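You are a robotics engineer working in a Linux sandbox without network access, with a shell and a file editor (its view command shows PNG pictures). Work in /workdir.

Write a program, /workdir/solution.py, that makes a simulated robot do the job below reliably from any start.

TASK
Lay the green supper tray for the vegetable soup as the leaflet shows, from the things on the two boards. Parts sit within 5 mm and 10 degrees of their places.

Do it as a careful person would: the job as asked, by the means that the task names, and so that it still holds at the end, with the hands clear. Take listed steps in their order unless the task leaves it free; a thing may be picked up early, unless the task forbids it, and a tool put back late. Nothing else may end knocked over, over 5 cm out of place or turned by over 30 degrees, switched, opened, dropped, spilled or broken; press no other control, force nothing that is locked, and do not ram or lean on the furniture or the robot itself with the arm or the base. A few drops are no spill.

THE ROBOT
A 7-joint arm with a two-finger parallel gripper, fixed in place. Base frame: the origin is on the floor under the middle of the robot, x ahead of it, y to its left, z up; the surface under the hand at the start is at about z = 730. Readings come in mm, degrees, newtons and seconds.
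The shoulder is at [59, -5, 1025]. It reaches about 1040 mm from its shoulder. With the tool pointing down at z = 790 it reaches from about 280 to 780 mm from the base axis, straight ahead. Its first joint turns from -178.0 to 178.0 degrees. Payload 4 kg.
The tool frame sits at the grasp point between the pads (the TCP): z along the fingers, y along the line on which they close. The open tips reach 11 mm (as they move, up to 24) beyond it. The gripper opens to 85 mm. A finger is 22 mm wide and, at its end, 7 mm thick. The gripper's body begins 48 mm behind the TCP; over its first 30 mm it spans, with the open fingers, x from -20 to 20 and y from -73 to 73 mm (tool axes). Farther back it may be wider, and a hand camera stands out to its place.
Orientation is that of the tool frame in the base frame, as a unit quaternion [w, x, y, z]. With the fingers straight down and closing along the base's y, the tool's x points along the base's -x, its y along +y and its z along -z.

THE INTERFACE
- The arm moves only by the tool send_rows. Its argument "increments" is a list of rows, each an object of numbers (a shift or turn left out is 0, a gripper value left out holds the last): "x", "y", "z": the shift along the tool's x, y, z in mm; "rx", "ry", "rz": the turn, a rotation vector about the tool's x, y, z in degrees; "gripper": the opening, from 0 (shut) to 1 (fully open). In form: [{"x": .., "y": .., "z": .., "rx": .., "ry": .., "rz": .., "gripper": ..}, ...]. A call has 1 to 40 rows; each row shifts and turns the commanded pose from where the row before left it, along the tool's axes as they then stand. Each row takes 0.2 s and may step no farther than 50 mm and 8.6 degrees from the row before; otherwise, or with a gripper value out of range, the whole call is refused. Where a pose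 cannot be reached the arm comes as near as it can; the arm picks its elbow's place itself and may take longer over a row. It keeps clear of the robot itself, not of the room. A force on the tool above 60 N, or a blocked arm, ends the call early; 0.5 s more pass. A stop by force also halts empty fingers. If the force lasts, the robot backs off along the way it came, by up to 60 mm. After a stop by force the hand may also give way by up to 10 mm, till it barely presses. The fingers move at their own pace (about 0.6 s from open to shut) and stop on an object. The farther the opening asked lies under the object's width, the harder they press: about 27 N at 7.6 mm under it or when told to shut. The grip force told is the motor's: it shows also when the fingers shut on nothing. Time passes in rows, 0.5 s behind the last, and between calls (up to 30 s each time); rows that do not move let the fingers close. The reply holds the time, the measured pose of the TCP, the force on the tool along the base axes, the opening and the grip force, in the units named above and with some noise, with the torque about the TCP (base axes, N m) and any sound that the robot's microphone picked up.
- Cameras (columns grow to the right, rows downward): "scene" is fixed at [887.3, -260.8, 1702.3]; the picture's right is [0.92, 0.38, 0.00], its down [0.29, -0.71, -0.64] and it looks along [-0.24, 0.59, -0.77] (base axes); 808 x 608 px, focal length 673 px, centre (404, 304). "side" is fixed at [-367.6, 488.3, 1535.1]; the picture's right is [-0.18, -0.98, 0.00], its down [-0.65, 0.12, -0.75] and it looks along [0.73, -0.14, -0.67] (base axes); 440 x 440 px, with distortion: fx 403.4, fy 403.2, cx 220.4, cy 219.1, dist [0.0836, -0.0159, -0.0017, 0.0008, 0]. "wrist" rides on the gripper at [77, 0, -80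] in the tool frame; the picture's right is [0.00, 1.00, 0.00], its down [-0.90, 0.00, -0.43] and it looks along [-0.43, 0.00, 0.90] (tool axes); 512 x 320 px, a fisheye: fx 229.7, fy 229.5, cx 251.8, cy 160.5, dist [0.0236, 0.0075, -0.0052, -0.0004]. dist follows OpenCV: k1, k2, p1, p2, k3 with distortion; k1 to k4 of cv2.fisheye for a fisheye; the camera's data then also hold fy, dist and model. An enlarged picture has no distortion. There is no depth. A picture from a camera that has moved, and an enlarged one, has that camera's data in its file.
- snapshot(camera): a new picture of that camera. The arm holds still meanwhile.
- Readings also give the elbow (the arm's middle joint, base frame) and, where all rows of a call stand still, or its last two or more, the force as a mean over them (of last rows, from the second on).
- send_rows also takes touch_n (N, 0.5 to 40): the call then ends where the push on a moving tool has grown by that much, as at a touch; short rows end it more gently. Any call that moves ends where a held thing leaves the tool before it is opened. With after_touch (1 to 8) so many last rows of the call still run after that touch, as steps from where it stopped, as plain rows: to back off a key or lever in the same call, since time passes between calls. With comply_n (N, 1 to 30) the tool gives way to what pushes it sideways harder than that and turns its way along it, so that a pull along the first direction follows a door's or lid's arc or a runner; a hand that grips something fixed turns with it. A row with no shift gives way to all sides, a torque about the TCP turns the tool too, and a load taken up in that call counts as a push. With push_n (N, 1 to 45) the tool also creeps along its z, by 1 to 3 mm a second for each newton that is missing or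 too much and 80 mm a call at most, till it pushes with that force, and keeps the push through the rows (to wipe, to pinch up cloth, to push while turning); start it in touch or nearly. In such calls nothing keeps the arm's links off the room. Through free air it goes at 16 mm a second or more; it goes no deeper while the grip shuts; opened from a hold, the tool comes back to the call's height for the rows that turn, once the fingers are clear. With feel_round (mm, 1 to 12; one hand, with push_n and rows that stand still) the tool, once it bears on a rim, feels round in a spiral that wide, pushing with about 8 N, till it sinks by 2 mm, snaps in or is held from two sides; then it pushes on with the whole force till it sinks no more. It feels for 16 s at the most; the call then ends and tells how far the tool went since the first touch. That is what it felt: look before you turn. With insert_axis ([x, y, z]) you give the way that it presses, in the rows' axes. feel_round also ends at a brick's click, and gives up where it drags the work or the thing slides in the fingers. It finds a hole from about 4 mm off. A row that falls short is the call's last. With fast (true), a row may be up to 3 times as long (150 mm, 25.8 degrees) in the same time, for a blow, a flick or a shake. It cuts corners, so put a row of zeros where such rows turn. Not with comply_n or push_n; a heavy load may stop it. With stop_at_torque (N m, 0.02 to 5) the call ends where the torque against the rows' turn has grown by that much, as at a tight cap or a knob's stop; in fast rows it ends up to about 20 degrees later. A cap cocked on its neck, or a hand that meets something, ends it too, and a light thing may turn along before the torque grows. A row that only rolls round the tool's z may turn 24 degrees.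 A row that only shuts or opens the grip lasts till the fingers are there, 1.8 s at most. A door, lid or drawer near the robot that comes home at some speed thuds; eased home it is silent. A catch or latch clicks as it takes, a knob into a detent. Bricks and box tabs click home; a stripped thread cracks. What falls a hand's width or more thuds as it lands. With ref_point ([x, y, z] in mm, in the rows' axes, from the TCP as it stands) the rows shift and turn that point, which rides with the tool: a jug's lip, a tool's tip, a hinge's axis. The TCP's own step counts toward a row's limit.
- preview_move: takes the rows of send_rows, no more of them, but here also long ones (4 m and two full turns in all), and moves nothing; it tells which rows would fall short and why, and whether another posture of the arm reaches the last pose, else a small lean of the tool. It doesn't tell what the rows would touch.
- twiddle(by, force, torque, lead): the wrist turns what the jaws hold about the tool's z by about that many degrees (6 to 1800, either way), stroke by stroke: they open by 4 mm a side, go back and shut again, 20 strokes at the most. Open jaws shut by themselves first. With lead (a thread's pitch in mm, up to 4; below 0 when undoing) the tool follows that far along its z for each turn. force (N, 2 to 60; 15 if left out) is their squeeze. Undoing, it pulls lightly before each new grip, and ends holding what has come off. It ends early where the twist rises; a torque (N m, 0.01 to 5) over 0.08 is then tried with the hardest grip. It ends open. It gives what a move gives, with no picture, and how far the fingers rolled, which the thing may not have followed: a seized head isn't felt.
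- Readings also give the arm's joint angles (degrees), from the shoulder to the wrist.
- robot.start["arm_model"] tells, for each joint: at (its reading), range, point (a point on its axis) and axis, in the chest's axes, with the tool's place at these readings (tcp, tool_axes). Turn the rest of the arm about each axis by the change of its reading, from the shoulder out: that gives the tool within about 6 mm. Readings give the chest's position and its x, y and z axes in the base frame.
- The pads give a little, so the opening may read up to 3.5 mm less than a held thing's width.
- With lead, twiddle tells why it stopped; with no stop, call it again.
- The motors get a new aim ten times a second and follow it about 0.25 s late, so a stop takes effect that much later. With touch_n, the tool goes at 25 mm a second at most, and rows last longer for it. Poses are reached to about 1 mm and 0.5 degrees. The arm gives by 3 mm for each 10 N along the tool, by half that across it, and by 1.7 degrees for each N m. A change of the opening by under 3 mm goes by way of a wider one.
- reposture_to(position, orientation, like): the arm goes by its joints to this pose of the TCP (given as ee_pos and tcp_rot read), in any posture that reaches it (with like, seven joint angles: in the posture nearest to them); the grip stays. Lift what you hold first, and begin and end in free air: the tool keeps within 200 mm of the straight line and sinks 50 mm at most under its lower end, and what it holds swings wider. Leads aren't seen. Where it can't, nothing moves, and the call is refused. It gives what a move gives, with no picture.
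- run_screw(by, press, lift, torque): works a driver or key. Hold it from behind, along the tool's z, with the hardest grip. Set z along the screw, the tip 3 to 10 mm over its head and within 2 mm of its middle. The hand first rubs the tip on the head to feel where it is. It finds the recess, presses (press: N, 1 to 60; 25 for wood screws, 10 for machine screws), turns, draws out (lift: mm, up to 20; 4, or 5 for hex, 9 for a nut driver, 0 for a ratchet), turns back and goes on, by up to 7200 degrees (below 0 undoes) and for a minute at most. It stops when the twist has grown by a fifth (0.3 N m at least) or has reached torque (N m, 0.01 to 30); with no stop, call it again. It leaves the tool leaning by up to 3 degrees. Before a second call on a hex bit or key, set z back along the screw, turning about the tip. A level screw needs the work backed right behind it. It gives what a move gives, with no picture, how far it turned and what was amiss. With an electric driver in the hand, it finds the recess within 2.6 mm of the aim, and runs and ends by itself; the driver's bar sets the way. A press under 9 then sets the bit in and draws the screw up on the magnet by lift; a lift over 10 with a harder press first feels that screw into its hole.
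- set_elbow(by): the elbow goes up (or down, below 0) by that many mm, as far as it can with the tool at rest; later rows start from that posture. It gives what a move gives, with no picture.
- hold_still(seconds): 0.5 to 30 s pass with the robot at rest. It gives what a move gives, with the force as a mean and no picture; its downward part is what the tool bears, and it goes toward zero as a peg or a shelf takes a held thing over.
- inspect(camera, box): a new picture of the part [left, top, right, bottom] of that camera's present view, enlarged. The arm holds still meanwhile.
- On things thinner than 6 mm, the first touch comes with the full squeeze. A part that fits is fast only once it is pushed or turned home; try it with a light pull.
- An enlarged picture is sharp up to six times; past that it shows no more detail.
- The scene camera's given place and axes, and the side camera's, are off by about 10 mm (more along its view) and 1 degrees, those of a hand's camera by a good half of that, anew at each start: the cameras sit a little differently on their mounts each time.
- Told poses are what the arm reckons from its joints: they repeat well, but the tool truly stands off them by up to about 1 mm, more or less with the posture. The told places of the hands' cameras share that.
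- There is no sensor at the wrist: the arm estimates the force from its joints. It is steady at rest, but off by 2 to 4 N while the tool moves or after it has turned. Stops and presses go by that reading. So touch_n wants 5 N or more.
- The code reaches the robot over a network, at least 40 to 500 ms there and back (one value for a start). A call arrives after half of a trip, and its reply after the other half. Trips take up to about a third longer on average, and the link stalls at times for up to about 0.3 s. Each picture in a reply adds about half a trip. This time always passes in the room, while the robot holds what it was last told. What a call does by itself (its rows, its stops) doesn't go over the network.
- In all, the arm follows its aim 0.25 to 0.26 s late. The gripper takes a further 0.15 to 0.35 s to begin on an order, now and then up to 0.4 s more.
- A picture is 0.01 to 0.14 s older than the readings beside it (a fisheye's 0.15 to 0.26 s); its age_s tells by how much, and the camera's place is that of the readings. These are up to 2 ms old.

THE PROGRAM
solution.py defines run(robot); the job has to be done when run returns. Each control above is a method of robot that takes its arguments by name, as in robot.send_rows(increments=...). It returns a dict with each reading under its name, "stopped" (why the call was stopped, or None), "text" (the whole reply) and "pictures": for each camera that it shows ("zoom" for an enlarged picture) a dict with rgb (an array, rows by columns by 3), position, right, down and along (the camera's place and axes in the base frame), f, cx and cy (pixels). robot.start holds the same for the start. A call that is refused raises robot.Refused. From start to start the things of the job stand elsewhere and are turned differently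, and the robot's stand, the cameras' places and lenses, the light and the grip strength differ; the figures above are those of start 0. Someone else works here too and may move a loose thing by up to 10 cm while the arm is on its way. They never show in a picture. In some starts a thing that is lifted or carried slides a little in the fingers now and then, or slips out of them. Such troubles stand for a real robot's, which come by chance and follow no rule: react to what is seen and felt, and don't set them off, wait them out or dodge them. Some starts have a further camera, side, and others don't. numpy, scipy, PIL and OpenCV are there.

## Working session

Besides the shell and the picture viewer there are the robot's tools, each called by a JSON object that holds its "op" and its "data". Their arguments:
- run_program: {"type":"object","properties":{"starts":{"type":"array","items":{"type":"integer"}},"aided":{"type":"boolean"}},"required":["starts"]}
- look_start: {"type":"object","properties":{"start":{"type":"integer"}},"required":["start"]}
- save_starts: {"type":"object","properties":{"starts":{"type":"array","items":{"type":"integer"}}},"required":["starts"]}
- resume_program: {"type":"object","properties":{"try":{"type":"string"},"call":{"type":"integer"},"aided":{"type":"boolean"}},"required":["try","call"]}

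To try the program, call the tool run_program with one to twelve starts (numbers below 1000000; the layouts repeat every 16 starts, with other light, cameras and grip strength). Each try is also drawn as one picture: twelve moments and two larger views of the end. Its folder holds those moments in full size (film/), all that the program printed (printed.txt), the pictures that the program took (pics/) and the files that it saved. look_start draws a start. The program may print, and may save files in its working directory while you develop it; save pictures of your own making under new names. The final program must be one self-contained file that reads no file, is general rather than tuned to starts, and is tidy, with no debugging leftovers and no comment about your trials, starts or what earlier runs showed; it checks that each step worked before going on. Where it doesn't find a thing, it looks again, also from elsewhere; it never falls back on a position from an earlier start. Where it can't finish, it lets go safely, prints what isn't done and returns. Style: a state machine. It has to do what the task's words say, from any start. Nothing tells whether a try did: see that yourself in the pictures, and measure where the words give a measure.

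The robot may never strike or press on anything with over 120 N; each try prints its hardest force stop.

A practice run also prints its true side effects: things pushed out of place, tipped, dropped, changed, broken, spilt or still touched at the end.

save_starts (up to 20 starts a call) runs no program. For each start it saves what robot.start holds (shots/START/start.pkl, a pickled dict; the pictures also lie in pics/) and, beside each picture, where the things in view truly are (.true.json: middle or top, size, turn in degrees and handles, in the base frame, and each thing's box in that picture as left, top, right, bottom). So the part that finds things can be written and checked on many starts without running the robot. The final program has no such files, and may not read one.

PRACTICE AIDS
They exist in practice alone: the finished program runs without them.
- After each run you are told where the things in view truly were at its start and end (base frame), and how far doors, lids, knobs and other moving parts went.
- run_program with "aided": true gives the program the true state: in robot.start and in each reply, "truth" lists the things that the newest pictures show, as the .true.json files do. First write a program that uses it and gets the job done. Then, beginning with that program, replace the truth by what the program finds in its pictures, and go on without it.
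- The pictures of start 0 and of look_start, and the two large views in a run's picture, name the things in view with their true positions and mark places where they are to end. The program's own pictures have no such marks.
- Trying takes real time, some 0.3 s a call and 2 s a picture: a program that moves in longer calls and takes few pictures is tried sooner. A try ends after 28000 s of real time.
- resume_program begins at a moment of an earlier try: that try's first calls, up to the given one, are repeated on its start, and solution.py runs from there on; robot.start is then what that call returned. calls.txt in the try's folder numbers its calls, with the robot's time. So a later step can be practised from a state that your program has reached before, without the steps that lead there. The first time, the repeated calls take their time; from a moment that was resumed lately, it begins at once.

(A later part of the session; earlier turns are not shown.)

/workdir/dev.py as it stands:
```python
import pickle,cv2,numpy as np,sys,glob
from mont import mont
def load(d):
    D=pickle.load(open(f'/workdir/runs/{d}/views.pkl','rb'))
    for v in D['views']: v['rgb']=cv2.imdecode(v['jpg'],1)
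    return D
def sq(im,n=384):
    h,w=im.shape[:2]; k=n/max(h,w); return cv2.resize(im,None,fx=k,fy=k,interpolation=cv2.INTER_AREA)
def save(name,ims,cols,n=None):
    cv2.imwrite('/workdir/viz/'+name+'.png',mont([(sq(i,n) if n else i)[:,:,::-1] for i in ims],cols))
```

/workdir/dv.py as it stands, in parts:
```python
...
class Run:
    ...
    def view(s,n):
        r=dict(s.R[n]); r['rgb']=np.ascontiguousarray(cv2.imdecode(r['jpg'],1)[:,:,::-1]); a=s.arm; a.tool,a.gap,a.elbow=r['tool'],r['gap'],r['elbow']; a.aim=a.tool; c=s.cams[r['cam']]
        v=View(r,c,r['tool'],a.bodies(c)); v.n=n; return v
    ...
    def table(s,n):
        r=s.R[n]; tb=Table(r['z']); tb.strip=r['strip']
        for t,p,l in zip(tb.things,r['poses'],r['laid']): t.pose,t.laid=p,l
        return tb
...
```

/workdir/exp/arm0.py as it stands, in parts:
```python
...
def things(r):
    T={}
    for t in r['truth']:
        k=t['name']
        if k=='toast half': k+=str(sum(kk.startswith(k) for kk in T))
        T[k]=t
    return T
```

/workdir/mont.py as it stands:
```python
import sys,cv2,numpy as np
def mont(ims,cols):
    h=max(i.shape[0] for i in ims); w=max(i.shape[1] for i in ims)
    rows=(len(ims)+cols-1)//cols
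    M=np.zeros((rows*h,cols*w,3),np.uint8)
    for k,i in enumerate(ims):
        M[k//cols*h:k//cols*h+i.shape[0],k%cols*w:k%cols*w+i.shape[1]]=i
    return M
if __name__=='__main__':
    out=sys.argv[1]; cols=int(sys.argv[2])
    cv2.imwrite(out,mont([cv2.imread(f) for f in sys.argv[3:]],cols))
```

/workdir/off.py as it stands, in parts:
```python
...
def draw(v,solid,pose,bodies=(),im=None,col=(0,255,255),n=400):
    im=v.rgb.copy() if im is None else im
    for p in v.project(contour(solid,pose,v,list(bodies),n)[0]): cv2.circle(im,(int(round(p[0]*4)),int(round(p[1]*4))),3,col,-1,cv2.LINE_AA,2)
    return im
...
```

```bash
cd /workdir && cat src/c_view.py src/g_arm.py src/h_eyes.py
```

```text
# ---------------------------------------------------------------- pictures and cameras

# Against the cloth's white: log brightness, red over green, green over blue; then their spreads.
COLOURS = {"cloth": (-0.10, 0.02, 0.00, 0.35, 0.040, 0.035), "pink": (-0.45, 0.30, -0.14, 0.35, 0.200, 0.090),
           "white": (-0.15, -0.02, 0.11, 0.32, 0.045, 0.050), "black": (-1.35, 0.03, 0.05, 0.40, 0.080, 0.080),
           "wood": (-0.42, 0.18, 0.40, 0.30, 0.040, 0.065), "walnut": (-1.25, 0.27, 0.30, 0.45, 0.080, 0.110),
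           "toast": (-0.45, 0.22, 0.62, 0.32, 0.045, 0.100), "yellow": (-0.22, 0.145, 1.00, 0.30, 0.045, 0.220),
           "oil": (-0.20, 0.035, 0.66, 0.28, 0.035, 0.120), "green": (-0.90, -0.22, 0.58, 0.30, 0.100, 0.200),
           "tray": (-0.50, -0.54, 0.19, 0.35, 0.110, 0.060), "blue": (-1.30, -0.15, -0.27, 0.35, 0.080, 0.150),
           "red": (-0.92, 0.49, 0.40, 0.28, 0.080, 0.090), "purple": (-1.40, 0.46, -0.45, 0.35, 0.140, 0.180),
           "crumb": (-0.15, 0.14, 0.53, 0.22, 0.030, 0.055)}


class Camera:
    """A camera whose true place differs from the told one by a small correction."""

    def __init__(self, name, picture, tool):
        self.name, self.on_hand = name, name == "wrist"
        self.mount = (inverse(tool) if self.on_hand else np.eye(4)) @ told_pose(picture)
        self.f, self.centre = picture["f"], np.array([picture["cx"], picture["cy"]])
        self.size = np.array(picture["rgb"].shape[1::-1])
        self.correction = np.eye(4)
        self.white = cloth_white([picture["rgb"]])

    def pose(self, tool):
        return (tool if self.on_hand else np.eye(4)) @ self.mount @ self.correction

    def box(self, centre, radius, tool):
        """The part of the whole picture that shows a ball; None where its middle lies outside."""
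        local = apply(inverse(self.pose(tool)), centre)
        local = local + min(radius, 0.9 * local[2]) * np.r_[[(0, 0, 0)], heading(np.arange(0, 360, 90))]
        off_axis = np.radians(angle_between(local, UP))[:, None]
        pixels = self.centre + self.f * unit(local[:, :2]) * (off_axis if self.on_hand else np.tan(off_axis))
        if local[0, 2] < 0 or (pixels[0] < 0).any() or (pixels[0] > self.size).any():
            return None
        least = self.size.max() / 12
        low, high = np.minimum(pixels.min(0), pixels[0] - least), np.maximum(pixels.max(0), pixels[0] + least)
        return [int(edge) for edge in (*np.maximum(low, 0), *np.minimum(high, self.size))]


class View:
    """One pinhole picture with its camera's data, and the tool's pose and the robot's bodies when it was taken."""

    def __init__(self, picture, camera, tool, bodies):
        self.rgb = np.ascontiguousarray(picture["rgb"], dtype=np.uint8)
        self.camera, self.tool, self.bodies = camera, tool, bodies
        self.told = told_pose(picture)
        self.f = picture["f"]
        self.centre = np.array([picture["cx"], picture["cy"]]) - 0.5
        self.size = np.array(self.rgb.shape[1::-1])
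        self.own = np.eye(4)

    @property
    def pose(self):
        return self.told @ self.camera.correction @ self.own

    @property
    def eye(self):
        return self.pose[:3, 3]

    def colours(self):
        """For each named colour, how surely each pixel has it (0 to 255)."""
        smooth = cv2.GaussianBlur(self.rgb.astype(np.float32), (0, 0), 1.1)
        red, green, blue = cv2.split(np.log((smooth + 6) / (self.camera.white + 6)))
        features = (green, red - green, green - blue)
        odds = np.array([np.exp(-0.5 * sum(((feature - mean) / spread) ** 2
                                           for feature, mean, spread in zip(features, model[:3], model[3:])))
                         for model in COLOURS.values()])
        shares = dict(zip(COLOURS, (255 * odds / (odds.sum(0) + 0.01)).astype(np.uint8)))
        return dict(shares, dark=shares["black"] + shares["walnut"], toast=shares["toast"] + shares["crumb"],
                    cut=shares["crumb"] + shares["oil"])

    def colour_at(self, paints, pixels):
        """How surely the pixels have the colours named for their first axis; unknown colours count half."""
        found = np.full(pixels.shape[:-1], 0.5)
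        for paint in self.colours.keys() & set(paints):
            found[paints == paint] = sample(self.colours[paint], pixels[paints == paint]) / 255
        return found

    def project(self, points):
        local = apply(inverse(self.pose), points)
        return local[..., :2] / np.maximum(local[..., 2:], 1.0) * self.f + self.centre

    def rays(self, pixels):
        local = np.concatenate([(pixels - self.centre) / self.f, np.ones_like(pixels[..., :1])], -1)
        return local @ self.pose[:3, :3].T

    def on_level(self, pixels, z):
        rays = self.rays(pixels)
        return self.eye + rays * ((z - self.eye[2]) / np.minimum(rays[..., 2:], -1e-3))

    def shows(self, pixels, margin=2):
        return ((pixels > margin) & (pixels < self.size - 1 - margin)).all(-1)

    def scale_at(self, point):
        """Pixels per mm at a point."""
        return self.f / max(apply(inverse(self.pose), point)[2], 1.0)


def told_pose(picture):
    pose = np.eye(4)
    axes = np.array([picture["right"], picture["down"], picture["along"]], float).T
    pose[:3, :3] = Rotation.from_matrix(axes).as_matrix()
    pose[:3, 3] = picture["position"]
    return pose


def sample(image, pixels):
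    """Bilinear look-up of an image at an array of pixel positions; zero outside."""
    shape = pixels.shape[:-1]
    count = int(np.prod(shape))
    if count == 0:
        return np.zeros(shape + image.shape[2:], image.dtype)
    padded = np.zeros((-(-count // 1024) * 1024, 2), np.float32)
    padded[:count] = np.clip(pixels.reshape(-1, 2), -1e4, 1e4)
    found = cv2.remap(image, padded.reshape(-1, 1024, 2), None, cv2.INTER_LINEAR)
    return found.reshape((-1,) + image.shape[2:])[:count].reshape(shape + image.shape[2:])


def pinkness(rgb):
    red, green, blue = cv2.split(cv2.GaussianBlur(rgb.astype(np.float32), (0, 0), 1.0))
    return np.clip((red + blue - 2 * green) / (red + green + blue + 30), 0, 1)


def cloth_white(pictures):
    """The colour of the bright ground between the cloth's pink flowers."""
    grounds = []
    for rgb in pictures:
        smooth = cv2.GaussianBlur(rgb.astype(np.float32), (0, 0), 0.8)
        red, green, blue = cv2.split(smooth)
        flowers = (pinkness(rgb) > 0.1) & (blue > 1.06 * green) & (red > 1.25 * green) & (red > 80)
        grounds.append(smooth[cv2.blur(flowers.astype(np.float32), (25, 25)) > 0.08])
    ground = np.concatenate(grounds)
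    if len(ground) < 500:
        return np.full(3, 180, np.float32)
    low, high = np.percentile(ground[:, 1], (60, 90))
    return np.median(ground[(ground[:, 1] >= low) & (ground[:, 1] <= high)], axis=0)


def coarse_shift(views, reference, middle):
    """The level shift that lays the tray and the boards of some views onto those of the reference views."""
    step, reach = 5.0, 26
    plane = middle + grid(*[np.arange(-750, 750, step)] * 2, [0]).reshape(300, 300, 3)
    plans = [sum(sample(np.dstack([view.colours["tray"], view.colours["wood"]]) / np.float32(255) - np.float32(0.3),
                        view.project(plane)) for view in group).clip(-0.3, 0.5) for group in (reference, views)]
    score = cv2.matchTemplate(plans[0], plans[1][reach:-reach, reach:-reach], cv2.TM_CCORR)
    return np.r_[np.subtract(np.unravel_index(score.argmax(), score.shape), reach) * step, 0]


def cloth_matches(views, middle, table_z, search):
    """Tracks of tablecloth patches over the views: (patch, view, column, row) in each line."""
    step, half = 1.5, 14
    xs, ys = (np.arange(c - 750, c + 750, step) for c in middle[:2])
    plane = grid(xs, ys, [table_z]).reshape(len(xs), len(ys), 3)
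    maps, covers = [], []
    for view in views:
        pixels = view.project(plane)
        sharp = (view.f * (view.eye[2] - table_z) / ((plane - view.eye) ** 2).sum(-1)) > 0.35
        cover = view.shows(pixels) & sharp
        maps.append(sample(pinkness(view.rgb), pixels) * cover)
        covers.append(cv2.erode(cover.astype(np.uint8), np.ones((2 * half + 5,) * 2)))
    reach = half + int(search / step)
    tracks = []
    corners = grid(np.arange(reach, len(xs) - reach, 20), np.arange(reach, len(ys) - reach, 20)).astype(int)
    for patch, (i, j) in enumerate(corners):
        cuts = {k: maps[k][i - half:i + half + 1, j - half:j + half + 1]
                for k in range(len(views)) if covers[k][i, j]}
        cuts = {k: cut for k, cut in cuts.items() if cut.std() > 0.03}
        if len(cuts) < 2:
            continue
        first = max(cuts, key=lambda k: np.percentile(cuts[k], 70))
        found = {first: np.zeros(2)}
        for k in set(cuts) - {first}:
            score = cv2.matchTemplate(maps[k][i - reach:i + reach + 1, j - reach:j + reach + 1], cuts[first],
                                      cv2.TM_CCOEFF_NORMED)
            a, b = np.unravel_index(score.argmax(), score.shape)
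            if score[a, b] > 0.88 and 0 < min(a, b) and max(a, b) < len(score) - 1:
                found[k] = np.array([a + peak_shift(*score[a - 1:a + 2, b]),
                                     b + peak_shift(*score[a, b - 1:b + 2])]) - (reach - half)
        if len(found) > 1:
            tracks += [(patch, k, *views[k].project(plane[i, j] + [*(shift * step), 0])) for k, shift in found.items()]
    return np.array(tracks).reshape(-1, 4)


def peak_shift(before, at, after):
    """Where the top of a parabola through three neighbouring values lies."""
    return 0.5 * (before - after) / np.minimum(before - 2 * at + after, -1e-9)


def calibrate(views, middle, table_z):
    """Corrects the cameras until all views agree on the cloth's pattern; returns the table's height and the misfit."""
    cameras = list(dict.fromkeys(view.camera for view in views))
    for camera in cameras:
        camera.white = cloth_white([view.rgb for view in views if view.camera is camera])
    hand_views = [view for view in views if view.camera.on_hand]
    spread = np.r_[np.tile([10, 10, 10, 1, 1, 1], len(cameras)),
                   np.tile([0.4, 0.4, 0.4, 0.05, 0.05, 0.05], len(hand_views)), 1.5]

    def misfits(values, tracks):
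        changes = frame(*values[:-1].reshape(-1, 2, 3).swapaxes(0, 1))
        for camera, change in zip(cameras, changes):
            camera.correction = change
        for view, change in zip(hand_views, changes[len(cameras):]):
            view.own = change
        spots = np.zeros((len(tracks), 2))
        for k, view in enumerate(views):
            spots[tracks[:, 1] == k] = view.on_level(tracks[tracks[:, 1] == k, 2:], table_z + values[-1])[:, :2]
        _, patch, counts = np.unique(tracks[:, 0], return_inverse=True, return_counts=True)
        means = np.transpose([np.bincount(patch, axis) / counts for axis in spots.T])
        return (spots - means[patch]).ravel()

    values, scatter = np.zeros(len(spread)), np.inf
    misfits(values, np.zeros((0, 4)))
    for k, camera in enumerate(cameras):
        if not camera.on_hand:
            shift = coarse_shift([view for view in views if view.camera is camera], hand_views, middle)
            values[6 * k:6 * k + 3] = shift @ camera.mount[:3, :3]
    misfits(values, np.zeros((0, 4)))
    for search in (38, 6, 4):
        tracks = cloth_matches(views, middle, table_z + values[-1], search)
        if len(tracks) < 100:
            return table_z, np.inf
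        errors = misfits(values, tracks)
        for _ in range(6):
            slopes = np.transpose([misfits(values + 1e-3 * way, tracks) - errors for way in np.eye(len(values))]) * 1e3
            scatter = max(1.5 * np.median(abs(errors)), 0.1)
            weights = 1 / (1 + (errors / (2 * scatter)) ** 2) / max(scatter, 0.3) ** 2
            normal = slopes.T @ (slopes * weights[:, None]) + np.diag(spread ** -2)
            values = values - np.linalg.solve(normal, slopes.T @ (weights * errors) + values / spread ** 2)
            errors = misfits(values, tracks)
    return table_z + values[-1], scatter


# ---------------------------------------------------------------- the arm

UPPER_ARM, FOREARM, WRIST_TO_TCP = 420.8, 314.4, 309.5


class Posture(typing.NamedTuple):
    """The distance from shoulder to wrist, the angles of the last three joints, and the elbow's place."""
    stretch: np.ndarray
    twist: np.ndarray
    bend: np.ndarray
    roll: np.ndarray
    elbow: np.ndarray


class Arm:
    """Moves the tool to absolute poses and keeps the latest readings."""

    def __init__(self, robot):
        self.robot = robot
        self.shoulder = np.add(robot.start["chest position"], robot.start["arm_model"]["point"][1])
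        self.note(robot.start)
        self.aim = self.tool.copy()

    def note(self, reading):
        self.reading = reading
        w, x, y, z = reading["tcp_rot"]
        self.tool = frame(reading["ee_pos"], Rotation.from_quat([x, y, z, w]).as_rotvec(degrees=True))
        self.gap = float(np.clip(reading["finger_gap"], 0, FULL_GAP))
        self.elbow = np.array(reading["elbow"], float)
        self.roll = reading["joint angles"][6]

    def bodies(self, camera):
        """The parts of the robot that may stand in a camera's way."""
        if camera.on_hand:
            return [(fingers_solid(round(self.gap)), self.tool)]
        wrist = apply(self.tool, (0, 0, -WRIST_TO_TCP))
        links = boxes_solid([bar(self.shoulder, self.elbow, 50, 50), bar(self.elbow, wrist, 50, 50)])
        return [(hand_solid(round(self.gap)), self.tool), (links, np.eye(4))]

    def posture(self, poses):
        """The arm's posture at tool poses, with the elbow at its highest."""
        line = poses[..., :3, 3] - WRIST_TO_TCP * poses[..., :3, 2] - self.shoulder
        stretch, way = np.linalg.norm(line, axis=-1, keepdims=True), unit(line)
        along = (UPPER_ARM ** 2 - FOREARM ** 2 + stretch ** 2) / (2 * stretch)
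        elbow = along * way + np.sqrt(np.maximum(UPPER_ARM ** 2 - along ** 2, 0)) * unit(UP - way[..., 2:] * way)
        forearm = ((line - elbow)[..., None] * poses[..., :3, :3]).sum(-2)
        twist = angle_between(np.cross(elbow, line), np.cross(line - elbow, poses[..., :3, 2]))
        return Posture(stretch[..., 0], twist, angle_between(forearm, UP), bearing(forearm), self.shoulder + elbow)

    def strain(self, poses):
        """Zero for an easy pose, one at the edge of what the arm can do."""
        stretch, twist, bend, roll, _ = self.posture(poses)
        return np.max([(stretch - 670) / 50, (400 - stretch) / 70, (twist - 105) / 40, (40 - bend) / 22,
                       (bend - 95) / 15, (abs(roll) - 120) / 35], axis=0).clip(0)

    def is_wound(self):
        """Whether the wrist has flipped over, or a joint has wound up nearly to its end."""
        _, _, swivel, _, twist, bend, roll = self.reading["joint angles"]
        return bend < 0 or abs(swivel) > 70 or abs(twist) > 155 or abs(roll) > 170

    def path(self, start, goal, step):
        """Poses from a start to a goal, turning the way that the wrist's roll allows."""
        sweep = wrap(bearing(goal[:3, 3] - self.shoulder) - bearing(start[:3, 3] - self.shoulder))
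        roll = self.posture(start).roll
        if difference(start, self.tool)[1] < 10 and abs(self.roll) > 120:
            roll = self.roll + wrap(roll - self.roll)
        return np.array([start] + line_of_poses(start, goal, step, self.posture(goal).roll - roll + sweep))

    def follow(self, poses, gap=None, **options):
        """Sends the tool through poses; returns why it stopped on the way, or None."""
        for first in range(0, len(poses), 40):
            line = [self.aim] + poses[first:first + 40]
            rows = []
            for before, after in zip(line, line[1:]):
                change = inverse(before) @ after
                row = dict(zip(("x", "y", "z", "rx", "ry", "rz"), map(float, [*change[:3, 3], *rotation_of(change)])))
                rows.append(row if gap is None else dict(row, gripper=float(np.clip(gap / FULL_GAP, 0, 1))))
            self.note(self.robot.send_rows(increments=rows, **options))
            distance, angle = difference(line[-1], self.tool)
            if self.reading["stopped"] or distance > 8 or angle > 4:
                self.aim = self.tool.copy()
                return self.reading["stopped"] or "fell short"
            self.aim = line[-1]
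            self.trust_reading(0.25)
        return None

    def trust_reading(self, share):
        error = inverse(self.aim) @ self.tool
        self.aim = self.aim @ frame(share * error[:3, 3], share * rotation_of(error))

    def move(self, goal, step=40.0, **options):
        return self.follow(line_of_poses(self.aim, goal, step), **options)

    def rise_to(self, height):
        self.move(raised(self.aim, max(height - self.aim[2, 3], 0)))

    def settle(self, goal, within=0.6):
        """Moves to a pose and works off what the joints' friction leaves of the way."""
        for attempt in range(4):
            stopped = self.move(goal)
            if stopped or np.linalg.norm((self.tool - goal)[:2, 3]) < within * (1 + attempt / 4):
                return stopped
            self.trust_reading(0.4)
        return None

    def is_at(self, pose, within=4.5):
        distance, angle = difference(self.tool, pose)
        return distance < within and angle < 4

    def set_gap(self, gap):
        self.follow([self.aim] * 2, gap)

    def raise_elbow(self):
        """Brings the elbow back up where it has drifted to one side."""
        sag = self.posture(self.tool).elbow[2] - self.elbow[2]
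        if sag > 20:
            self.note(self.robot.set_elbow(by=float(min(sag, 300))))

    def unwind(self, point):
        """Goes by the joints to the plainest posture with the tool at a point, pointing down."""
        yaw = float(bearing(point - self.shoulder))
        x, y, z, w = Rotation.from_matrix(tool_pose(point, yaw)[:3, :3]).as_quat().tolist()
        with contextlib.suppress(self.robot.Refused):
            self.note(self.robot.reposture_to(position=point.tolist(), orientation=[w, x, y, z],
                                              like=[yaw, 17, 0, 90, 0, 73, 0]))
            self.aim = self.tool.copy()


# ---------------------------------------------------------------- looking

SIGHT = unit([-0.24, 0.0, 0.97])
ATTITUDES = np.array([tool_pose((0, 0, 0), yaw, lean)
                      for yaw, *lean in grid(range(0, 360, 15), range(-30, 31, 10), range(-40, 51, 10))])


class Eyes:
    """Takes enlarged pictures, and finds tool poses from which the hand's camera sees a point well."""

    def __init__(self, robot, arm):
        self.robot, self.arm = robot, arm
        cameras = [Camera(name, picture, arm.tool) for name, picture in robot.start["pictures"].items()]
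        self.wrist = next(camera for camera in cameras if camera.on_hand)
        self.fixed = [camera for camera in cameras if not camera.on_hand]

    def picture(self, camera, box):
        picture = self.robot.inspect(camera=camera.name, box=box)["pictures"]["zoom"]
        return View(picture, camera, self.arm.tool, self.arm.bodies(camera))

    def zoom(self, camera, centre, radius):
        box = camera.box(centre, radius, self.arm.tool)
        return [self.picture(camera, box)] if box else []

    def blocked(self, camera, centre, radius):
        """The share of a level patch that the arm hides from a fixed camera."""
        patch = centre + radius * grid(np.linspace(-0.7, 0.7, 7), np.linspace(-0.7, 0.7, 7), [0])
        return hidden(patch, camera.pose(self.arm.tool), self.arm.bodies(camera)).mean()

    def look(self, centre, radius):
        """Views of a ball from the hand's camera and from each fixed one that the arm leaves a fair sight."""
        clear = [camera for camera in self.fixed if self.blocked(camera, centre, radius) < 0.6]
        return [view for camera in (self.wrist, *clear) for view in self.zoom(camera, centre, radius)]

    def glance(self):
        """Wide views from all cameras."""
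        ahead = apply(self.wrist.pose(self.arm.tool), (0, -60, 300))
        return self.zoom(self.wrist, ahead, 270) + [self.picture(camera, [0, 0, *camera.size.tolist()])
                                                    for camera in self.fixed]

    def vantage(self, table, target, distance, direction, roll):
        """An easy, safe tool pose that looks at a target in about that direction and with about that wrist roll."""
        poses = ATTITUDES.copy()
        sights = poses[:, :3, :3] @ SIGHT
        poses[:, :3, 3] = target - distance * sights - poses[:, :3, :3] @ self.wrist.mount[:3, 3]
        points = apply(poses, hand_points(FULL_GAP)[0][::30]), apply(poses, hand_points(FULL_GAP)[1][::30])
        points = np.concatenate(points, axis=1)
        lack = (np.maximum(table.outskirts(points)[1] + 20, table.z + HEADROOM) - points[..., 2]).max(1).clip(0)
        poses[:, :3, 3] -= (lack / -np.minimum(sights[:, 2], -0.3))[:, None] * sights
        costs = angle_between(sights, direction) / 10 + abs(self.arm.posture(poses).roll - roll) / 40
        costs += 4 * self.arm.strain(poses) ** 2 + lack / 30 + (180 - tilt_of(poses)) / 60
        return poses[costs.argmin()]
```

```bash
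cd /workdir && cat dv.py sr.py exp/devtail.py exp/drop3.py; cat lint.py; ls runs | tail -30
```

```text
from off import *
np.set_printoptions(precision=1,suppress=True,linewidth=200)
class Run:
    def __init__(s,d):
        s.d=glob.glob(f'/workdir/runs/{d}')[0]; s.R=[]
        with open(s.d+'/views.pkl','rb') as f:
            while True:
                try: s.R.append(pickle.load(f))
                except EOFError: break
        s.start=pickle.load(open(s.d+'/start.pkl','rb')); s.arm=Arm(FakeRobot(s.start)); s.cams={n:Camera(n,p,s.arm.tool) for n,p in s.start['pictures'].items()}
        for r in s.R: s.cams[r['cam']].correction=r['corr']; s.cams[r['cam']].white=r['white']
    def view(s,n):
        r=dict(s.R[n]); r['rgb']=np.ascontiguousarray(cv2.imdecode(r['jpg'],1)[:,:,::-1]); a=s.arm; a.tool,a.gap,a.elbow=r['tool'],r['gap'],r['elbow']; a.aim=a.tool; c=s.cams[r['cam']]
        v=View(r,c,r['tool'],a.bodies(c)); v.n=n; return v
    def views(s,*n): return [s.view(k) for k in n]
    def table(s,n):
        r=s.R[n]; tb=Table(r['z']); tb.strip=r['strip']
        for t,p,l in zip(tb.things,r['poses'],r['laid']): t.pose,t.laid=p,l
        return tb
    def show(s,ns,cols=4,size=400,which=None,name='t'):
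        ims=[]
        for n in ns:
            v=s.view(n); tb=s.table(n); im=v.rgb.copy(); k=s.R[n]['part']
            for t in [tb.things[i] for i in (which if which is not None else [k] if k else [])]: im=draw(v,t.solid,t.pose,im=im,n=150)
            cv2.putText(im,f"{n} {s.R[n]['state']}",(5,25),0,.8,(255,255,0),2); ims.append(im)
        save(name,ims,cols,size)
# replays the logged SEARCH states offline
from dv import *
import re,sys
NAMES = {'tray': 'green supper tray', 'saucer': 'yellow saucer', 'bowl': 'yellow bowl', 'spoon': 'yellow spoon', 'toast': 'toast half'}
for d in sorted(sum([glob.glob(f'runs/{p}') for p in sys.argv[1:]],[])):
    if not os.path.exists(d+'/views.pkl') or 'SEARCH' not in open(d+'/log.txt').read(): continue
    R=Run(os.path.basename(d)); cur=None
    for l in open(d+'/log.txt'):
        if l.startswith('SEARCH'): cur=[]
        m=re.match(r'\s+pic (\d+)',l)
        if m and cur is not None: cur.append(int(m[1]))
        m=re.match(r'\s+search (.*?) sup (.*)',l)
        if m and cur:
            tb=R.table(cur[0]); k=R.R[cur[0]]['part']; th=tb.things[k] if k and tb.things[k].name==m[1] else next(t for t in tb.things if t.name==m[1])
            if th.pose is None: cur=None; continue
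            V=R.views(*cur); t0=time.time(); r=tb.search(th,V,flat(*th.centre[:2],tb.z),(190,190),True); c=apply(r.pose,th.solid.centre)
            T=[t for n in cur for t in (R.R[n]['truth'] or []) if t['name']==NAMES.get(th.name,th.name) and 'centre' in t]
            t=min(T,key=lambda t:np.linalg.norm(t['centre']-c)) if T else None
            print(d[5:],cur[0],th.name,f'merit {r.merit:.2f} seen {r.seen:.1f} tilt {tilt_of(r.pose):.0f}',apply(inverse(tb.strip),c),f"| err {np.linalg.norm(c-t['centre']):.0f} tilt {t['tilt']}" if t else '| '+m[2],f'{time.time()-t0:.0f}s',flush=True); cur=None


# ======== development tail
import pickle, time, os
LOG = open('log.txt', 'w')
def log(*a): print(*a, file=LOG, flush=True)
np.set_printoptions(precision=1, suppress=True, linewidth=200)
DEV = dict(truth=[], n=0, job=None)
NAMES = {'tray': 'green supper tray', 'saucer': 'yellow saucer', 'bowl': 'yellow bowl', 'spoon': 'yellow spoon', 'toast': 'toast half'}
def true_of(thing):
    c = [t for t in DEV['truth'] if t['name'] == NAMES.get(thing.name, thing.name) and 'centre' in t]
    if not c or thing.pose is None: return ''
    t = min(c, key=lambda t: np.linalg.norm(t['centre'] - thing.centre))
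    return f"TRUE err {thing.centre - t['centre']} yaw {wrap(bearing(thing.pose[:3, 0]) - t['yaw'], thing.period or .01):.1f} tilt {t['tilt']}"
_follow = Arm.follow
def follow(s, poses, gap=None, **o):
    st = _follow(s, poses, gap, **o); r = s.reading
    extra = ' / '.join(l for l in r['text'].split('\n') if ':' not in l[:32] and 'joints allow' not in l or l.startswith('sound') or l.startswith('heard'))
    log('    f', len(poses), f"t{r['time']}", 'z', round(s.tool[2, 3] - 730), 'err', s.tool[:3, 3] - poses[-1][:3, 3], rotation_of(inverse(poses[-1]) @ s.tool), 'F', r['contact_force'], 'gap', r['finger_gap'], 'j', np.round(r['joint angles'][2:]).astype(int)[[0, 2, 3, 4]], o or '', (st or '')[:70], extra[:200])
    return st
Arm.follow = follow
_unwind = Arm.unwind
def unwind(s, p):
    log('    UNWIND from', s.reading['joint angles']); _unwind(s, p); log('    to', s.reading['joint angles'], s.tool[:3, 3] - p)
Arm.unwind = unwind
def picture(s, camera, box):
    r = s.robot.inspect(camera=camera.name, box=box); p = r['pictures']['zoom']
    if 'truth' in r: DEV['truth'] = [t for t in DEV['truth'] if t['name'] not in {u['name'] for u in r['truth']}] + list(r['truth'])
    v = View(p, camera, s.arm.tool, s.arm.bodies(camera)); v.n = DEV['n']; DEV['n'] += 1; j = DEV['job']
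    d = {k: p[k] for k in p if k != 'rgb'}
    d.update(jpg=cv2.imencode('.jpg', p['rgb'][:, :, ::-1], [1, 95, cv2.IMWRITE_JPEG_SAMPLING_FACTOR, cv2.IMWRITE_JPEG_SAMPLING_FACTOR_444])[1], cam=camera.name, tool=s.arm.tool, gap=s.arm.gap, elbow=s.arm.elbow, truth=r.get('truth'), state=DEV['state'],
             poses=[t.pose for t in j.table.things], laid=[t.laid for t in j.table.things], z=j.table.z, strip=j.table.strip, corr=camera.correction, white=camera.white, mount=camera.mount, held=j.held, part=j.table.things.index(j.part) if j.part else None)
    with open('views.pkl', 'ab') as f: pickle.dump(d, f)
    log('    pic', v.n, camera.name)
    return v
Eyes.picture = picture
_fit = Table.fit
def tfit(s, thing, guess, views, spread, pivot=None):
    r = _fit(s, thing, guess, views, spread, pivot)
    if DEV['state'] not in ('survey',) and not DEV.get('quiet'):
        log('      fit', thing.name, spread[0], len(views), f'sup {r.support:.2f} fill {r.fill:.2f} seen {r.seen:.1f}', 'moved', apply(r.pose, thing.solid.centre) - apply(guess, thing.solid.centre), rotation_of(r.pose @ inverse(guess)))
    return r
Table.fit = tfit
_search = Table.search
def tsearch(s, thing, *a, **k):
    DEV['quiet'] = True; r = _search(s, thing, *a, **k); DEV['quiet'] = False
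    log('      search', thing.name, f'sup {r.support:.2f} fill {r.fill:.2f} seen {r.seen:.1f}', apply(inverse(s.strip), apply(r.pose, thing.solid.centre)), 'tilt', round(tilt_of(r.pose)))
    return r
Table.search = tsearch
def wrap_state(name):
    f = getattr(Job, name)
    def g(s):
        DEV.update(job=s, state=name); t0 = time.process_time(); log(name.upper(), s.part.name if s.part else '', f"t{s.arm.reading['time']}")
        r = f(s); p = s.part; note = ''
        if name == 'inspect' and r is State.APPROACH:
            A = p.pose @ s.plan.grip.pose; note = f'cost {s.plan.cost:.1f} lean {180 - tilt_of(A):.0f} strain {s.arm.strain(A):.1f} at {apply(inverse(s.table.strip), p.pose[:3, 3])} tilt {tilt_of(p.pose):.0f} grip {apply(s.plan.grip.pose, (0, 0, tip_reach(s.plan.grip.width)))}' + ('' if s.plan.aside is None else f' ASIDE {apply(inverse(s.table.strip), s.plan.aside[:3, 3])} {tilt_of(s.plan.aside):.0f}')
        if name in ('align', 'lift') and s.held is not None:
            h = p.nearest_turn(s.held, inverse(s.plan.grip.hanging)); g = inverse(s.plan.grip.hanging)
            note = f'hold change {apply(h, p.solid.centre) - apply(g, p.solid.centre)} {rotation_of(h @ inverse(g))} support {true_of(p.support) if name == "align" else ""}'
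        if name == 'verify': note = f'offset {np.array(p.offset_between(p.pose, s.goal))} {(inverse(s.goal) @ p.pose)[:3, 3]}'
        if name == 'review': note = ' '.join(str(np.array(q.offset_between(q.pose, q.seat))) for q in s.table.parts)
        if name == 'survey': note = f'z {s.table.z:.1f} ' + ''.join(f'\n   {q.name} {true_of(q)}' for q in s.table.things if true_of(q))
        log('  =>', name, r.name, f'cpu {time.process_time() - t0:.1f}', note, true_of(p) if p and name in ('inspect', 'approach', 'align', 'verify', 'lift') else '')
        DEV.setdefault('trace', []).append(name)
        return r
    setattr(Job, name, g)
for _s in State:
    if _s is not State.END: wrap_state(_s.name.lower())
def run(robot):
    t0 = time.time(); pickle.dump(robot.start, open('start.pkl', 'wb')); job = Job(robot); job.run()
    print('real', round(time.time() - t0), {k: v for k, v in collections.Counter(DEV['trace']).items() if k in ('survey', 'search', 'inspect', 'grasp', 'put_back', 'lost', 'release', 'review')})

# ======== practice: lets go of some parts while they move
DROPS = None
_carry = Job.carry
def carry(s):
    global DROPS
    if DROPS is None:
        rng = np.random.default_rng(int(s.robot.start['pictures']['scene']['rgb'].sum()) % 100000)
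        w = np.array([1, 2, 2, 2, 2, 1, 1, 1, 1, 1, 1, 1.5]); DROPS = {int(k): rng.uniform(.15, .9) for k in rng.choice(12, 3, replace=False, p=w / w.sum())}
        DROPS[11] = rng.uniform(.55, .92)
    k = s.table.things.index(s.part) - 3
    if k not in DROPS: return _carry(s)
    share = DROPS.pop(k); poses = route(s.arm, s.table, s.goal_tool(s.part.sunk + HOVER), s.part); n = max(int(share * len(poses)) - 2, 1)
    line = [s.arm.aim] + poses[:n + 2]; rows = []
    for i, (a, b) in enumerate(zip(line, line[1:])):
        c = inverse(a) @ b; rows.append(dict(zip(('x', 'y', 'z', 'rx', 'ry', 'rz'), map(float, [*c[:3, 3], *rotation_of(c)])), gripper=0 if i < n else min((s.plan.grip.opening + 6) / 85, 1)))
    s.arm.note(s.robot.send_rows(increments=rows[:40])); s.arm.aim = s.arm.tool.copy(); s.lost_hold()
    log('DROP', s.part.name, round(share, 2), apply(inverse(s.table.strip), s.part.pose[:3, 3])); print('drop', s.part.name, round(share, 2), end='; ')
    s.arm.move(s.arm.aim @ frame((0, 0, -70))); s.arm.set_gap(0)
    return State.LOST
Job.carry = carry
_give_up = Job.give_up
def give_up(s):
    _give_up(s); p = s.sought or s.part; print('gave up', s.trouble); log('SKIP', s.trouble)
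    if p not in s.table.parts or s.tries['skip',] > 3: return State.END
    s.tries['skip',] += 1; s.sought = None
    for q in [p] + [q for q in s.table.parts if q.support is p]: s.table.parts.remove(q)
    return State.CHOOSE
Job.give_up = give_up
import ast, re, collections
src = open('solution.py').read(); tree = ast.parse(src)
words = collections.Counter(re.findall(r'[A-Za-z_][A-Za-z_0-9]*', src))
for n in ast.walk(tree):
    names = []
    if isinstance(n, (ast.FunctionDef, ast.ClassDef)): names = [n.name]
    elif isinstance(n, ast.Name) and isinstance(n.ctx, ast.Store): names = [n.id]
    elif isinstance(n, ast.Attribute) and isinstance(n.ctx, ast.Store): names = [n.attr]
    elif isinstance(n, (ast.Import, ast.ImportFrom)): names = [a.asname or a.name for a in n.names]
    for m in names:
        if words[m] < 2: print('once:', m, n.lineno)
for f in ast.walk(tree):
    if isinstance(f, ast.FunctionDef):
        loads = {n.id for n in ast.walk(f) if isinstance(n, ast.Name) and isinstance(n.ctx, ast.Load)}
        stores = {n.id for n in ast.walk(f) if isinstance(n, ast.Name) and isinstance(n.ctx, ast.Store)} | {a.arg for a in f.args.args}
        for m in stores - loads - {'_', 'self'}: print('unused local', f.name, m)
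        if not ast.get_docstring(f) and f.end_lineno - f.lineno > 5: print('no doc', f.name, f.lineno)
031_start82
031_start83
031_start87
032_start75
032_start77
032_start87
033_start109
033_start110
033_start111
033_start112
033_start113
033_start114
033_start115
033_start116
033_start117
033_start118
033_start119
033_start120
034_start121
034_start122
034_start123
034_start124
034_start125
034_start126
034_start127
034_start128
034_start129
034_start130
034_start131
034_start132
```

```bash
cd /workdir && cat off.py | head -40; grep -n "SKIP\|DROP\|=> inspect\|=> search" runs/034_start126/log.txt | tail -22 | cut -c1-220; echo; grep -n "SKIP\|DROP\|=> inspect\|=> search\|=> verify" runs/034_start129/log.txt | cut -c1-230 | head -90
```

```text
# offline access to survey datasets
from dev import *
import os,time,types,tr as TR
for f in sorted(glob.glob('/workdir/src/[a-i]_*.py')):
    if '0.py' not in f: exec(compile(open(f).read(),f,'exec'))
class FakeRobot:
    def __init__(s,start): s.start=start
def survey(s,recal=False):
    d=os.path.basename(glob.glob(f'/workdir/runs/0[01]?_start{s}')[0]); D=load(d); arm=Arm(FakeRobot(D['start']))
    cams={n:Camera(n,p,arm.tool) for n,p in D['start']['pictures'].items()}; V=[]
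    for v in D['views']:
        arm.tool,arm.gap,arm.elbow=v['tool'],v['gap'],v['elbow']; c=cams[v['cam']]; V.append(View(v,c,v['tool'],arm.bodies(c)))
    T=TR.truth(s%16); f=f'/workdir/runs/{d}/cal.pkl'
    if recal or not os.path.exists(f):
        t=time.time(); z,sc=calibrate(V,np.array(T['green supper tray']['centre']),730.)
        print(s,len(V),'z',round(z,2),'scatter',round(sc,2),'wrist',np.round(np.r_[cams['wrist'].correction[:3,3],rotation_of(cams['wrist'].correction)],1),round(time.time()-t,1),flush=True)
        pickle.dump(dict(z=z,cams={k:c.correction for k,c in cams.items()},own=[v.own for v in V]),open(f,'wb'))
    C=pickle.load(open(f,'rb'))
    for k in cams: cams[k].correction=C['cams'][k]
    for v,o in zip(V,C['own']): v.own=o
    for c in cams.values(): c.white=cloth_white([v.rgb for v in V if v.camera is c])
    return V,T,C['z'],arm
def draw(v,solid,pose,bodies=(),im=None,col=(0,255,255),n=400):
    im=v.rgb.copy() if im is None else im
    for p in v.project(contour(solid,pose,v,list(bodies),n)[0]): cv2.circle(im,(int(round(p[0]*4)),int(round(p[1]*4))),3,col,-1,cv2.LINE_AA,2)
    return im
def crop(v,im,c,r,n=300):
    p=v.project(c); k=v.scale_at(c)*r; M=np.array([[n/2/k,0,n/2-p[0]*n/2/k],[0,n/2/k,n/2-p[1]*n/2/k]]); return cv2.warpAffine(im,M,(n,n))
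if __name__=='__main__':
    for s in range(16,32): survey(s,True)
1510:  => inspect SEARCH cpu 18.4  TRUE err [ 3.4 -2.6  3.1] yaw 16.4 tilt 50
1529:  => search CHOOSE cpu 3.2  
1545:  => inspect SEARCH cpu 17.4  TRUE err [ 2.4 -1.6  3. ] yaw 16.3 tilt 50
1564:  => search CHOOSE cpu 3.0  
1580:  => inspect SEARCH cpu 18.0  TRUE err [ 2.6 -1.8  3.1] yaw 16.2 tilt 50
1599:  => search CHOOSE cpu 3.2  
1615:  => inspect SEARCH cpu 17.9  TRUE err [ 2.7 -2.2  3.6] yaw 16.6 tilt 50
1634:  => search CHOOSE cpu 3.3  
1650:  => inspect SEARCH cpu 17.0  TRUE err [ 2.2 -1.4  3.1] yaw 16.4 tilt 50
1669:  => search CHOOSE cpu 3.1  
1685:  => inspect SEARCH cpu 17.3  TRUE err [ 2.7 -1.8  3.4] yaw 16.6 tilt 50
1704:  => search CHOOSE cpu 2.3  
1721:  => inspect SEARCH cpu 14.4  TRUE err [ 1.9 -0.9  3. ] yaw 16.6 tilt 50
1740:  => search CHOOSE cpu 3.3  
1756:  => inspect SEARCH cpu 17.1  TRUE err [ 2.2 -1.7  3.4] yaw 16.4 tilt 50
1775:  => search CHOOSE cpu 2.9  
1791:  => inspect SEARCH cpu 17.7  TRUE err [ 3.2 -2.   3.5] yaw 16.5 tilt 50
1810:  => search CHOOSE cpu 3.1  
1826:  => inspect SEARCH cpu 17.7  TRUE err [ 2.6 -1.2  3. ] yaw 16.7 tilt 50
1845:  => search CHOOSE cpu 2.6  
1849:  => inspect GIVE_UP cpu 0.0  TRUE err [ 1.4 -1.8  1.1] yaw 15.8 tilt 50
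1853:SKIP the spoon could not be put in its place

70:  => inspect APPROACH cpu 1.2 cost 1.0 lean 15 strain 0.0 at [324.1  76.4   8.9] tilt 0 grip [-30.    0.   15.3] TRUE err [0.2 0.5 0.1] yaw -0.2 tilt 0
130:  => verify CHOOSE cpu 0.3 offset [1.3 0.4] [0.1 0.8 0.3] TRUE err [ 0.7  0.8 -1. ] yaw -0.0 tilt 0
143:  => inspect APPROACH cpu 1.2 cost 1.7 lean 15 strain 0.0 at [365.  177.8   0.1] tilt 0 grip [ 0.5  2.8 26.4] TRUE err [-0.4  0.4  1. ] yaw -0.0 tilt 0
209:  => verify CHOOSE cpu 0.4 offset [0.9 0.2] [ 0.5 -0.7  0.3] TRUE err [-0.3  0.3  0.6] yaw -0.0 tilt 0
223:  => inspect APPROACH cpu 0.9 cost 0.2 lean 1 strain 0.2 at [250.9 -95.9   8.8] tilt 1 grip [ 0.  0. 26.] TRUE err [ 0.6 -1.   0.7] yaw -0.0 tilt 0
245:DROP pepper pot 0.85 [71.1 -5.4 54.5]
264:  => search CHOOSE cpu 6.0  
276:  => inspect SEARCH cpu 60.1  TRUE err [ 0.9  0.7 -0.8] yaw -0.0 tilt 91
290:  => search CHOOSE cpu 6.3  
302:  => inspect SEARCH cpu 61.9  TRUE err [ 0.6  0.6 -1.4] yaw -0.0 tilt 91
316:  => search CHOOSE cpu 4.9  
328:  => inspect SEARCH cpu 53.7  TRUE err [ 0.4  0.4 -1.1] yaw -0.0 tilt 91
342:  => search CHOOSE cpu 5.7  
354:  => inspect SEARCH cpu 52.4  TRUE err [ 0.6  0.3 -1.3] yaw 0.0 tilt 91
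368:  => search CHOOSE cpu 5.2  
380:  => inspect SEARCH cpu 53.4  TRUE err [ 0.4  0.9 -1. ] yaw 0.0 tilt 91
394:  => search CHOOSE cpu 5.0  
406:  => inspect SEARCH cpu 51.0  TRUE err [ 0.6  0.9 -0.9] yaw 0.0 tilt 91
420:  => search CHOOSE cpu 7.2  
432:  => inspect SEARCH cpu 65.3  TRUE err [-0.3  1.4 -1.1] yaw -0.0 tilt 91
446:  => search CHOOSE cpu 7.9  
458:  => inspect SEARCH cpu 62.3  TRUE err [ 0.4  0.7 -0.6] yaw 0.0 tilt 91
472:  => search CHOOSE cpu 5.8  
484:  => inspect SEARCH cpu 63.5  TRUE err [ 0.5  0.3 -1.2] yaw 0.0 tilt 91
498:  => search CHOOSE cpu 6.0  
510:  => inspect SEARCH cpu 59.9  TRUE err [ 0.8  0.6 -0.8] yaw -0.0 tilt 91
524:  => search CHOOSE cpu 5.6  
539:  => inspect SEARCH cpu 59.7  TRUE err [ 1.1  0.1 -1. ] yaw 0.0 tilt 91
553:  => search CHOOSE cpu 6.5  
565:  => inspect SEARCH cpu 57.9  TRUE err [ 0.5  0.6 -1.6] yaw -0.0 tilt 91
579:  => search CHOOSE cpu 5.0  
591:  => inspect SEARCH cpu 58.2  TRUE err [ 0.6  0.7 -1.7] yaw -0.0 tilt 91
605:  => search CHOOSE cpu 5.8  
609:  => inspect GIVE_UP cpu 0.0  TRUE err [ 0.6 -0.2 -1.8] yaw -0.0 tilt 91
613:SKIP the pepper pot could not be put in its place
623:  => inspect APPROACH cpu 0.9 cost 0.4 lean 15 strain 0.0 at [200.8 204.8  -0.2] tilt 0 grip [-1.8  2.2 54.4] TRUE err [1.  0.3 0.2] yaw -0.0 tilt 0
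698:  => verify CHOOSE cpu 0.5 offset [1.  0.1] [ 0.9 -0.1 -0.1] TRUE err [ 0.3 -0.7 -0.4] yaw 0.0 tilt 0
711:  => inspect APPROACH cpu 0.9 cost 0.0 lean 0 strain 0.0 at [329.1   1.9   8.9] tilt 0 grip [ 0.  0. 54.] TRUE err [-0.4 -1.7  0.3] yaw -0.0 tilt 0
782:  => verify CHOOSE cpu 0.5 offset [0.9 0.2] [-0.9 -0.2  0. ] TRUE err [-0.3  0.1 -0.1] yaw -0.0 tilt 0
795:  => inspect APPROACH cpu 0.9 cost 1.7 lean 46 strain 0.0 at [-459.4  106.8    9. ] tilt 0 grip [52.7 -9.3 13.2] TRUE err [ 0.4 -0.5 -0.6] yaw -0.0 tilt 0
816:DROP saucer 0.25 [-404.    85.6   62.5]
835:  => search CHOOSE cpu 0.9  
849:  => inspect APPROACH cpu 0.9 cost 1.5 lean 46 strain 0.0 at [-408.7   85.6    9.2] tilt 0 grip [52.7 -9.3 13.2] TRUE err [ 0.6  0.2 -0.5] yaw -0.0 tilt 0
914:  => verify CHOOSE cpu 0.5 offset [1.5 0.3] [ 0.1 -1.1  0.9] TRUE err [ 0.4  0.  -1.2] yaw 0.0 tilt 0
926:  => inspect APPROACH cpu 1.1 cost 0.2 lean 10 strain 0.0 at [-300.4  164.3   -0.1] tilt 0 grip [-44.6 -16.2  36. ] TRUE err [-0.7  0.2  0.4] yaw -0.0 tilt 0
998:  => verify CHOOSE cpu 1.2 offset [0.4 0.1] [-0.1  0.1  0.4] TRUE err [-0.  -0.1 -0.1] yaw 0.0 tilt 0
1011:  => inspect APPROACH cpu 1.2 cost 4.6 lean 0 strain 0.3 at [-274.3  -13.4    9. ] tilt 0 grip [  0.  -25.5   6. ] TRUE err [0.5 0.1 0.6] yaw 0.1 tilt 0
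1078:  => verify CHOOSE cpu 0.7 offset [0.6 0.2] [ 0.3 -0.4  0.2] TRUE err [-0.4 -0.3 -0.4] yaw 0.1 tilt 0
1090:  => inspect APPROACH cpu 0.9 cost 0.7 lean 0 strain 0.0 at [427.6 -77.7   9. ] tilt 0 grip [ 0.  0. 36.] TRUE err [ 1.1 -0.4  0.1] yaw -0.0 tilt 0
1163:  => verify CHOOSE cpu 1.0 offset [1.7 0.6] [-1.2 -1.2  0. ] TRUE err [-0.7 -0.5 -0.5] yaw -0.0 tilt 0
1174:  => inspect APPROACH cpu 1.0 cost 0.9 lean 0 strain 0.0 at [427.8 -42.    9. ] tilt 0 grip [ 0.  0. 36.] TRUE err [ 0.7 -0.5  0.1] yaw -0.1 tilt 0
1196:DROP toast 0.65 [240.6 -60.8  52.4]
1218:  => search CHOOSE cpu 3.6  
1234:  => inspect APPROACH cpu 1.2 cost 0.2 lean 15 strain 0.0 at [249.8 -61.4   9. ] tilt 0 grip [ 0.   0.  38.8] TRUE err [ 0.2 -1.1  0.1] yaw 0.3 tilt 0
1313:  => verify CHOOSE cpu 2.4 offset [1.2 0.3] [ 0.2  1.2 -0.1] TRUE err [ 0.4  0.4 -0.7] yaw -0.1 tilt 0
1323:  => inspect APPROACH cpu 1.3 cost 3.4 lean 15 strain 0.0 at [428.9  -5.5   9. ] tilt 0 grip [ 0.   0.  53.3] TRUE err [ 1.2 -1.6  0.1] yaw -0.1 tilt 0
1400:  => verify CHOOSE cpu 1.1 offset [0.7 0.3] [-0.4 -0.5  0. ] TRUE err [ 0.2 -0.6 -0.4] yaw -0.1 tilt 0
1410:  => inspect APPROACH cpu 0.9 cost 10.6 lean 0 strain 0.2 at [-418.2  -64.     9.1] tilt 0 grip [46.   0.   1.2] TRUE err [-0.1 -0.8  2.7] yaw -0.2 tilt 23
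1433:DROP spoon 0.67 [-154.8   16.7   87.6]
1456:  => search CHOOSE cpu 3.0  
1472:  => inspect APPROACH cpu 12.2 cost 0.2 lean 22 strain 0.0 at [-183.8   23.2    3.4] tilt 10 grip [27.   0.   3.1] ASIDE [290.6  37.5   8.2] 0 TRUE err [0.3 0.3 2.1] yaw -0.0 tilt 13
1528:  => verify CHOOSE cpu 0.3 offset [1.6 0.4] [ 1.3 -0.4  0.9] TRUE err [-0.4  1.1  2.7] yaw -0.0 tilt 23
1543:  => inspect APPROACH cpu 1.1 cost 9.7 lean 0 strain 0.0 at [290.   36.9   9.1] tilt 0 grip [46.   0.   1.2] TRUE err [-0.4  0.3  2.7] yaw -0.0 tilt 23
1642:  => verify CHOOSE cpu 3.7 offset [14.8 11.6] [-2.1  0.3 14.6] TRUE err [-0.7 -0.2  4. ] yaw 1.3 tilt 35
1664:  => inspect APPROACH cpu 17.2 cost 8.3 lean 2 strain 0.9 at [ 26.  -49.9  17.6] tilt 12 grip [46.   0.   3.5] ASIDE [290.6  37.5   8.2] 0 TRUE err [-0.5 -0.4  4.8] yaw 1.1 tilt 35
1720:  => verify CHOOSE cpu 0.2 offset [0.9 0.3] [-0.  -0.2  0.9] TRUE err [-0.6  0.   2.8] yaw -0.4 tilt 23
1735:  => inspect APPROACH cpu 1.0 cost 10.5 lean 0 strain 0.0 at [290.3  38.1   9. ] tilt 0 grip [46.   0.   1.2] TRUE err [-0.2  0.1  2.7] yaw -0.4 tilt 23
1809:  => inspect SEARCH cpu 6.0  TRUE err [-0.   0.2  2.7] yaw -0.1 tilt 23
1825:  => search CHOOSE cpu 2.5  
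1840:  => inspect APPROACH cpu 1.0 cost 10.5 lean 0 strain 0.0 at [290.5  38.1   9.1] tilt 0 grip [46.   0.   1.2] TRUE err [-0.1 -0.1  2.7] yaw -0.1 tilt 23
1940:  => verify CHOOSE cpu 3.3 offset [14.5 11.4] [-2.2 -1.4 14.3] TRUE err [-0.7 -0.6  3.5] yaw 0.5 tilt 34
1962:  => inspect APPROACH cpu 15.2 cost 8.4 lean 1 strain 0.9 at [ 24.5 -49.8  17.4] tilt 11 grip [46.   0.   3.5] ASIDE [290.6  37.5   8.2] 0 TRUE err [-0.3 -0.7  4.5] yaw 0.2 tilt 34
2019:  => verify CHOOSE cpu 0.2 offset [1.1 0.3] [-0.6 -0.2  0.9] TRUE err [-0.2 -0.4  2.8] yaw -0.2 tilt 23
2034:  => inspect APPROACH cpu 1.0 cost 10.5 lean 0 strain 0.0 at [290.5  38.1   9.1] tilt 0 grip [46.   0.   1.2] TRUE err [-0.2 -0.1  2.7] yaw -0.2 tilt 23
2134:  => verify CHOOSE cpu 3.5 offset [15.1 11.3] [-2.3  0.4 14.9] TRUE err [-0.5 -0.3  5.2] yaw 1.0 tilt 34
2156:  => inspect APPROACH cpu 16.9 cost 8.2 lean 1 strain 0.9 at [ 26.4 -49.5  17.4] tilt 11 grip [46.   0.   3.5] ASIDE [290.6  37.5   8.2] 0 TRUE err [-0.  -0.5  5.6] yaw 0.7 tilt 34
2213:  => verify CHOOSE cpu 0.3 offset [1.  0.6] [-0.4 -0.   0.9] TRUE err [-0.4  0.6  2.8] yaw 0.2 tilt 23
2228:  => inspect APPROACH cpu 1.1 cost 10.7 lean 0 strain 0.0 at [291.1  38.3   9.1] tilt 0 grip [46.   0.   1.2] TRUE err [0.1 0.3 2.7] yaw 0.2 tilt 23
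2328:  => verify CHOOSE cpu 3.6 offset [14.6 11.1] [-2.3 -0.4 14.5] TRUE err [-0.7 -0.2  4.8] yaw 0.5 tilt 34
2350:  => inspect APPROACH cpu 17.1 cost 8.7 lean 1 strain 0.9 at [ 25.5 -49.9  17.2] tilt 11 grip [46.   0.   3.5] ASIDE [290.6  37.5   8.2] 0 TRUE err [-0.5 -0.5  5.3] yaw 0.2 tilt 34
2408:  => verify CHOOSE cpu 0.3 offset [1.5 0.3] [-1.1 -0.   0.9] TRUE err [0.1 0.1 2.8] yaw -0.1 tilt 23
2423:  => inspect APPROACH cpu 1.1 cost 10.5 lean 0 strain 0.0 at [290.9  38.8   9. ] tilt 0 grip [46.   0.   1.2] TRUE err [0.5 0.6 2.7] yaw -0.1 tilt 23
2525:  => verify CHOOSE cpu 3.8 offset [14.5 10.9] [-2.3 -0.7 14.3] TRUE err [-0.4  0.1  4.5] yaw -0.4 tilt 34
2547:  => inspect APPROACH cpu 17.2 cost 9.1 lean 1 strain 0.9 at [ 24.8 -49.8  16.9] tilt 11 grip [46.   0.   3.5] ASIDE [290.6  37.5   8.2] 0 TRUE err [-0.3  0.3  5. ] yaw -0.7 tilt 34
2603:  => verify CHOOSE cpu 0.3 offset [1.1 0.5] [0.1 0.5 0.9] TRUE err [-0.2  0.6  2.7] yaw 0.3 tilt 23
2607:  => inspect GIVE_UP cpu 0.0  TRUE err [-0.2  0.6  2.7] yaw 0.3 tilt 23
2611:SKIP the spoon could not be put in its place
```

```bash
cd /workdir && cat > t14.py <<'E'
from dv import *
R=Run('034_start129')
ns=[n for n,r in enumerate(R.R) if r['state']=='inspect' and r['part']==5 and r['cam']=='wrist']
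print(ns)
R2=Run('034_start126')
ns2=[n for n,r in enumerate(R2.R) if r['state']=='inspect' and r['part']==14 and r['cam']=='wrist']
print(ns2)
ims=[]
for RR,n in ((R,ns[1]),(R,ns[2]),(R2,ns2[1]),(R2,ns2[2])):
    v=RR.view(n); tb=RR.table(n); t=tb.things[RR.R[n]['part']]
    ims.append(draw(v,t.solid,t.pose,n=150))
save('t',ims,2,600)
E
python t14.py; grep -n "def save" -A8 dev.py
```

```text
[48, 60, 68, 76, 84, 92, 100, 108, 116, 124, 132, 140, 148, 156]
[271, 283, 291, 299, 307, 315, 323, 331, 339, 347, 355, 363, 371, 379]
9:def save(name,ims,cols,n=None):
10-    cv2.imwrite('/workdir/viz/'+name+'.png',mont([(sq(i,n) if n else i)[:,:,::-1] for i in ims],cols))
```

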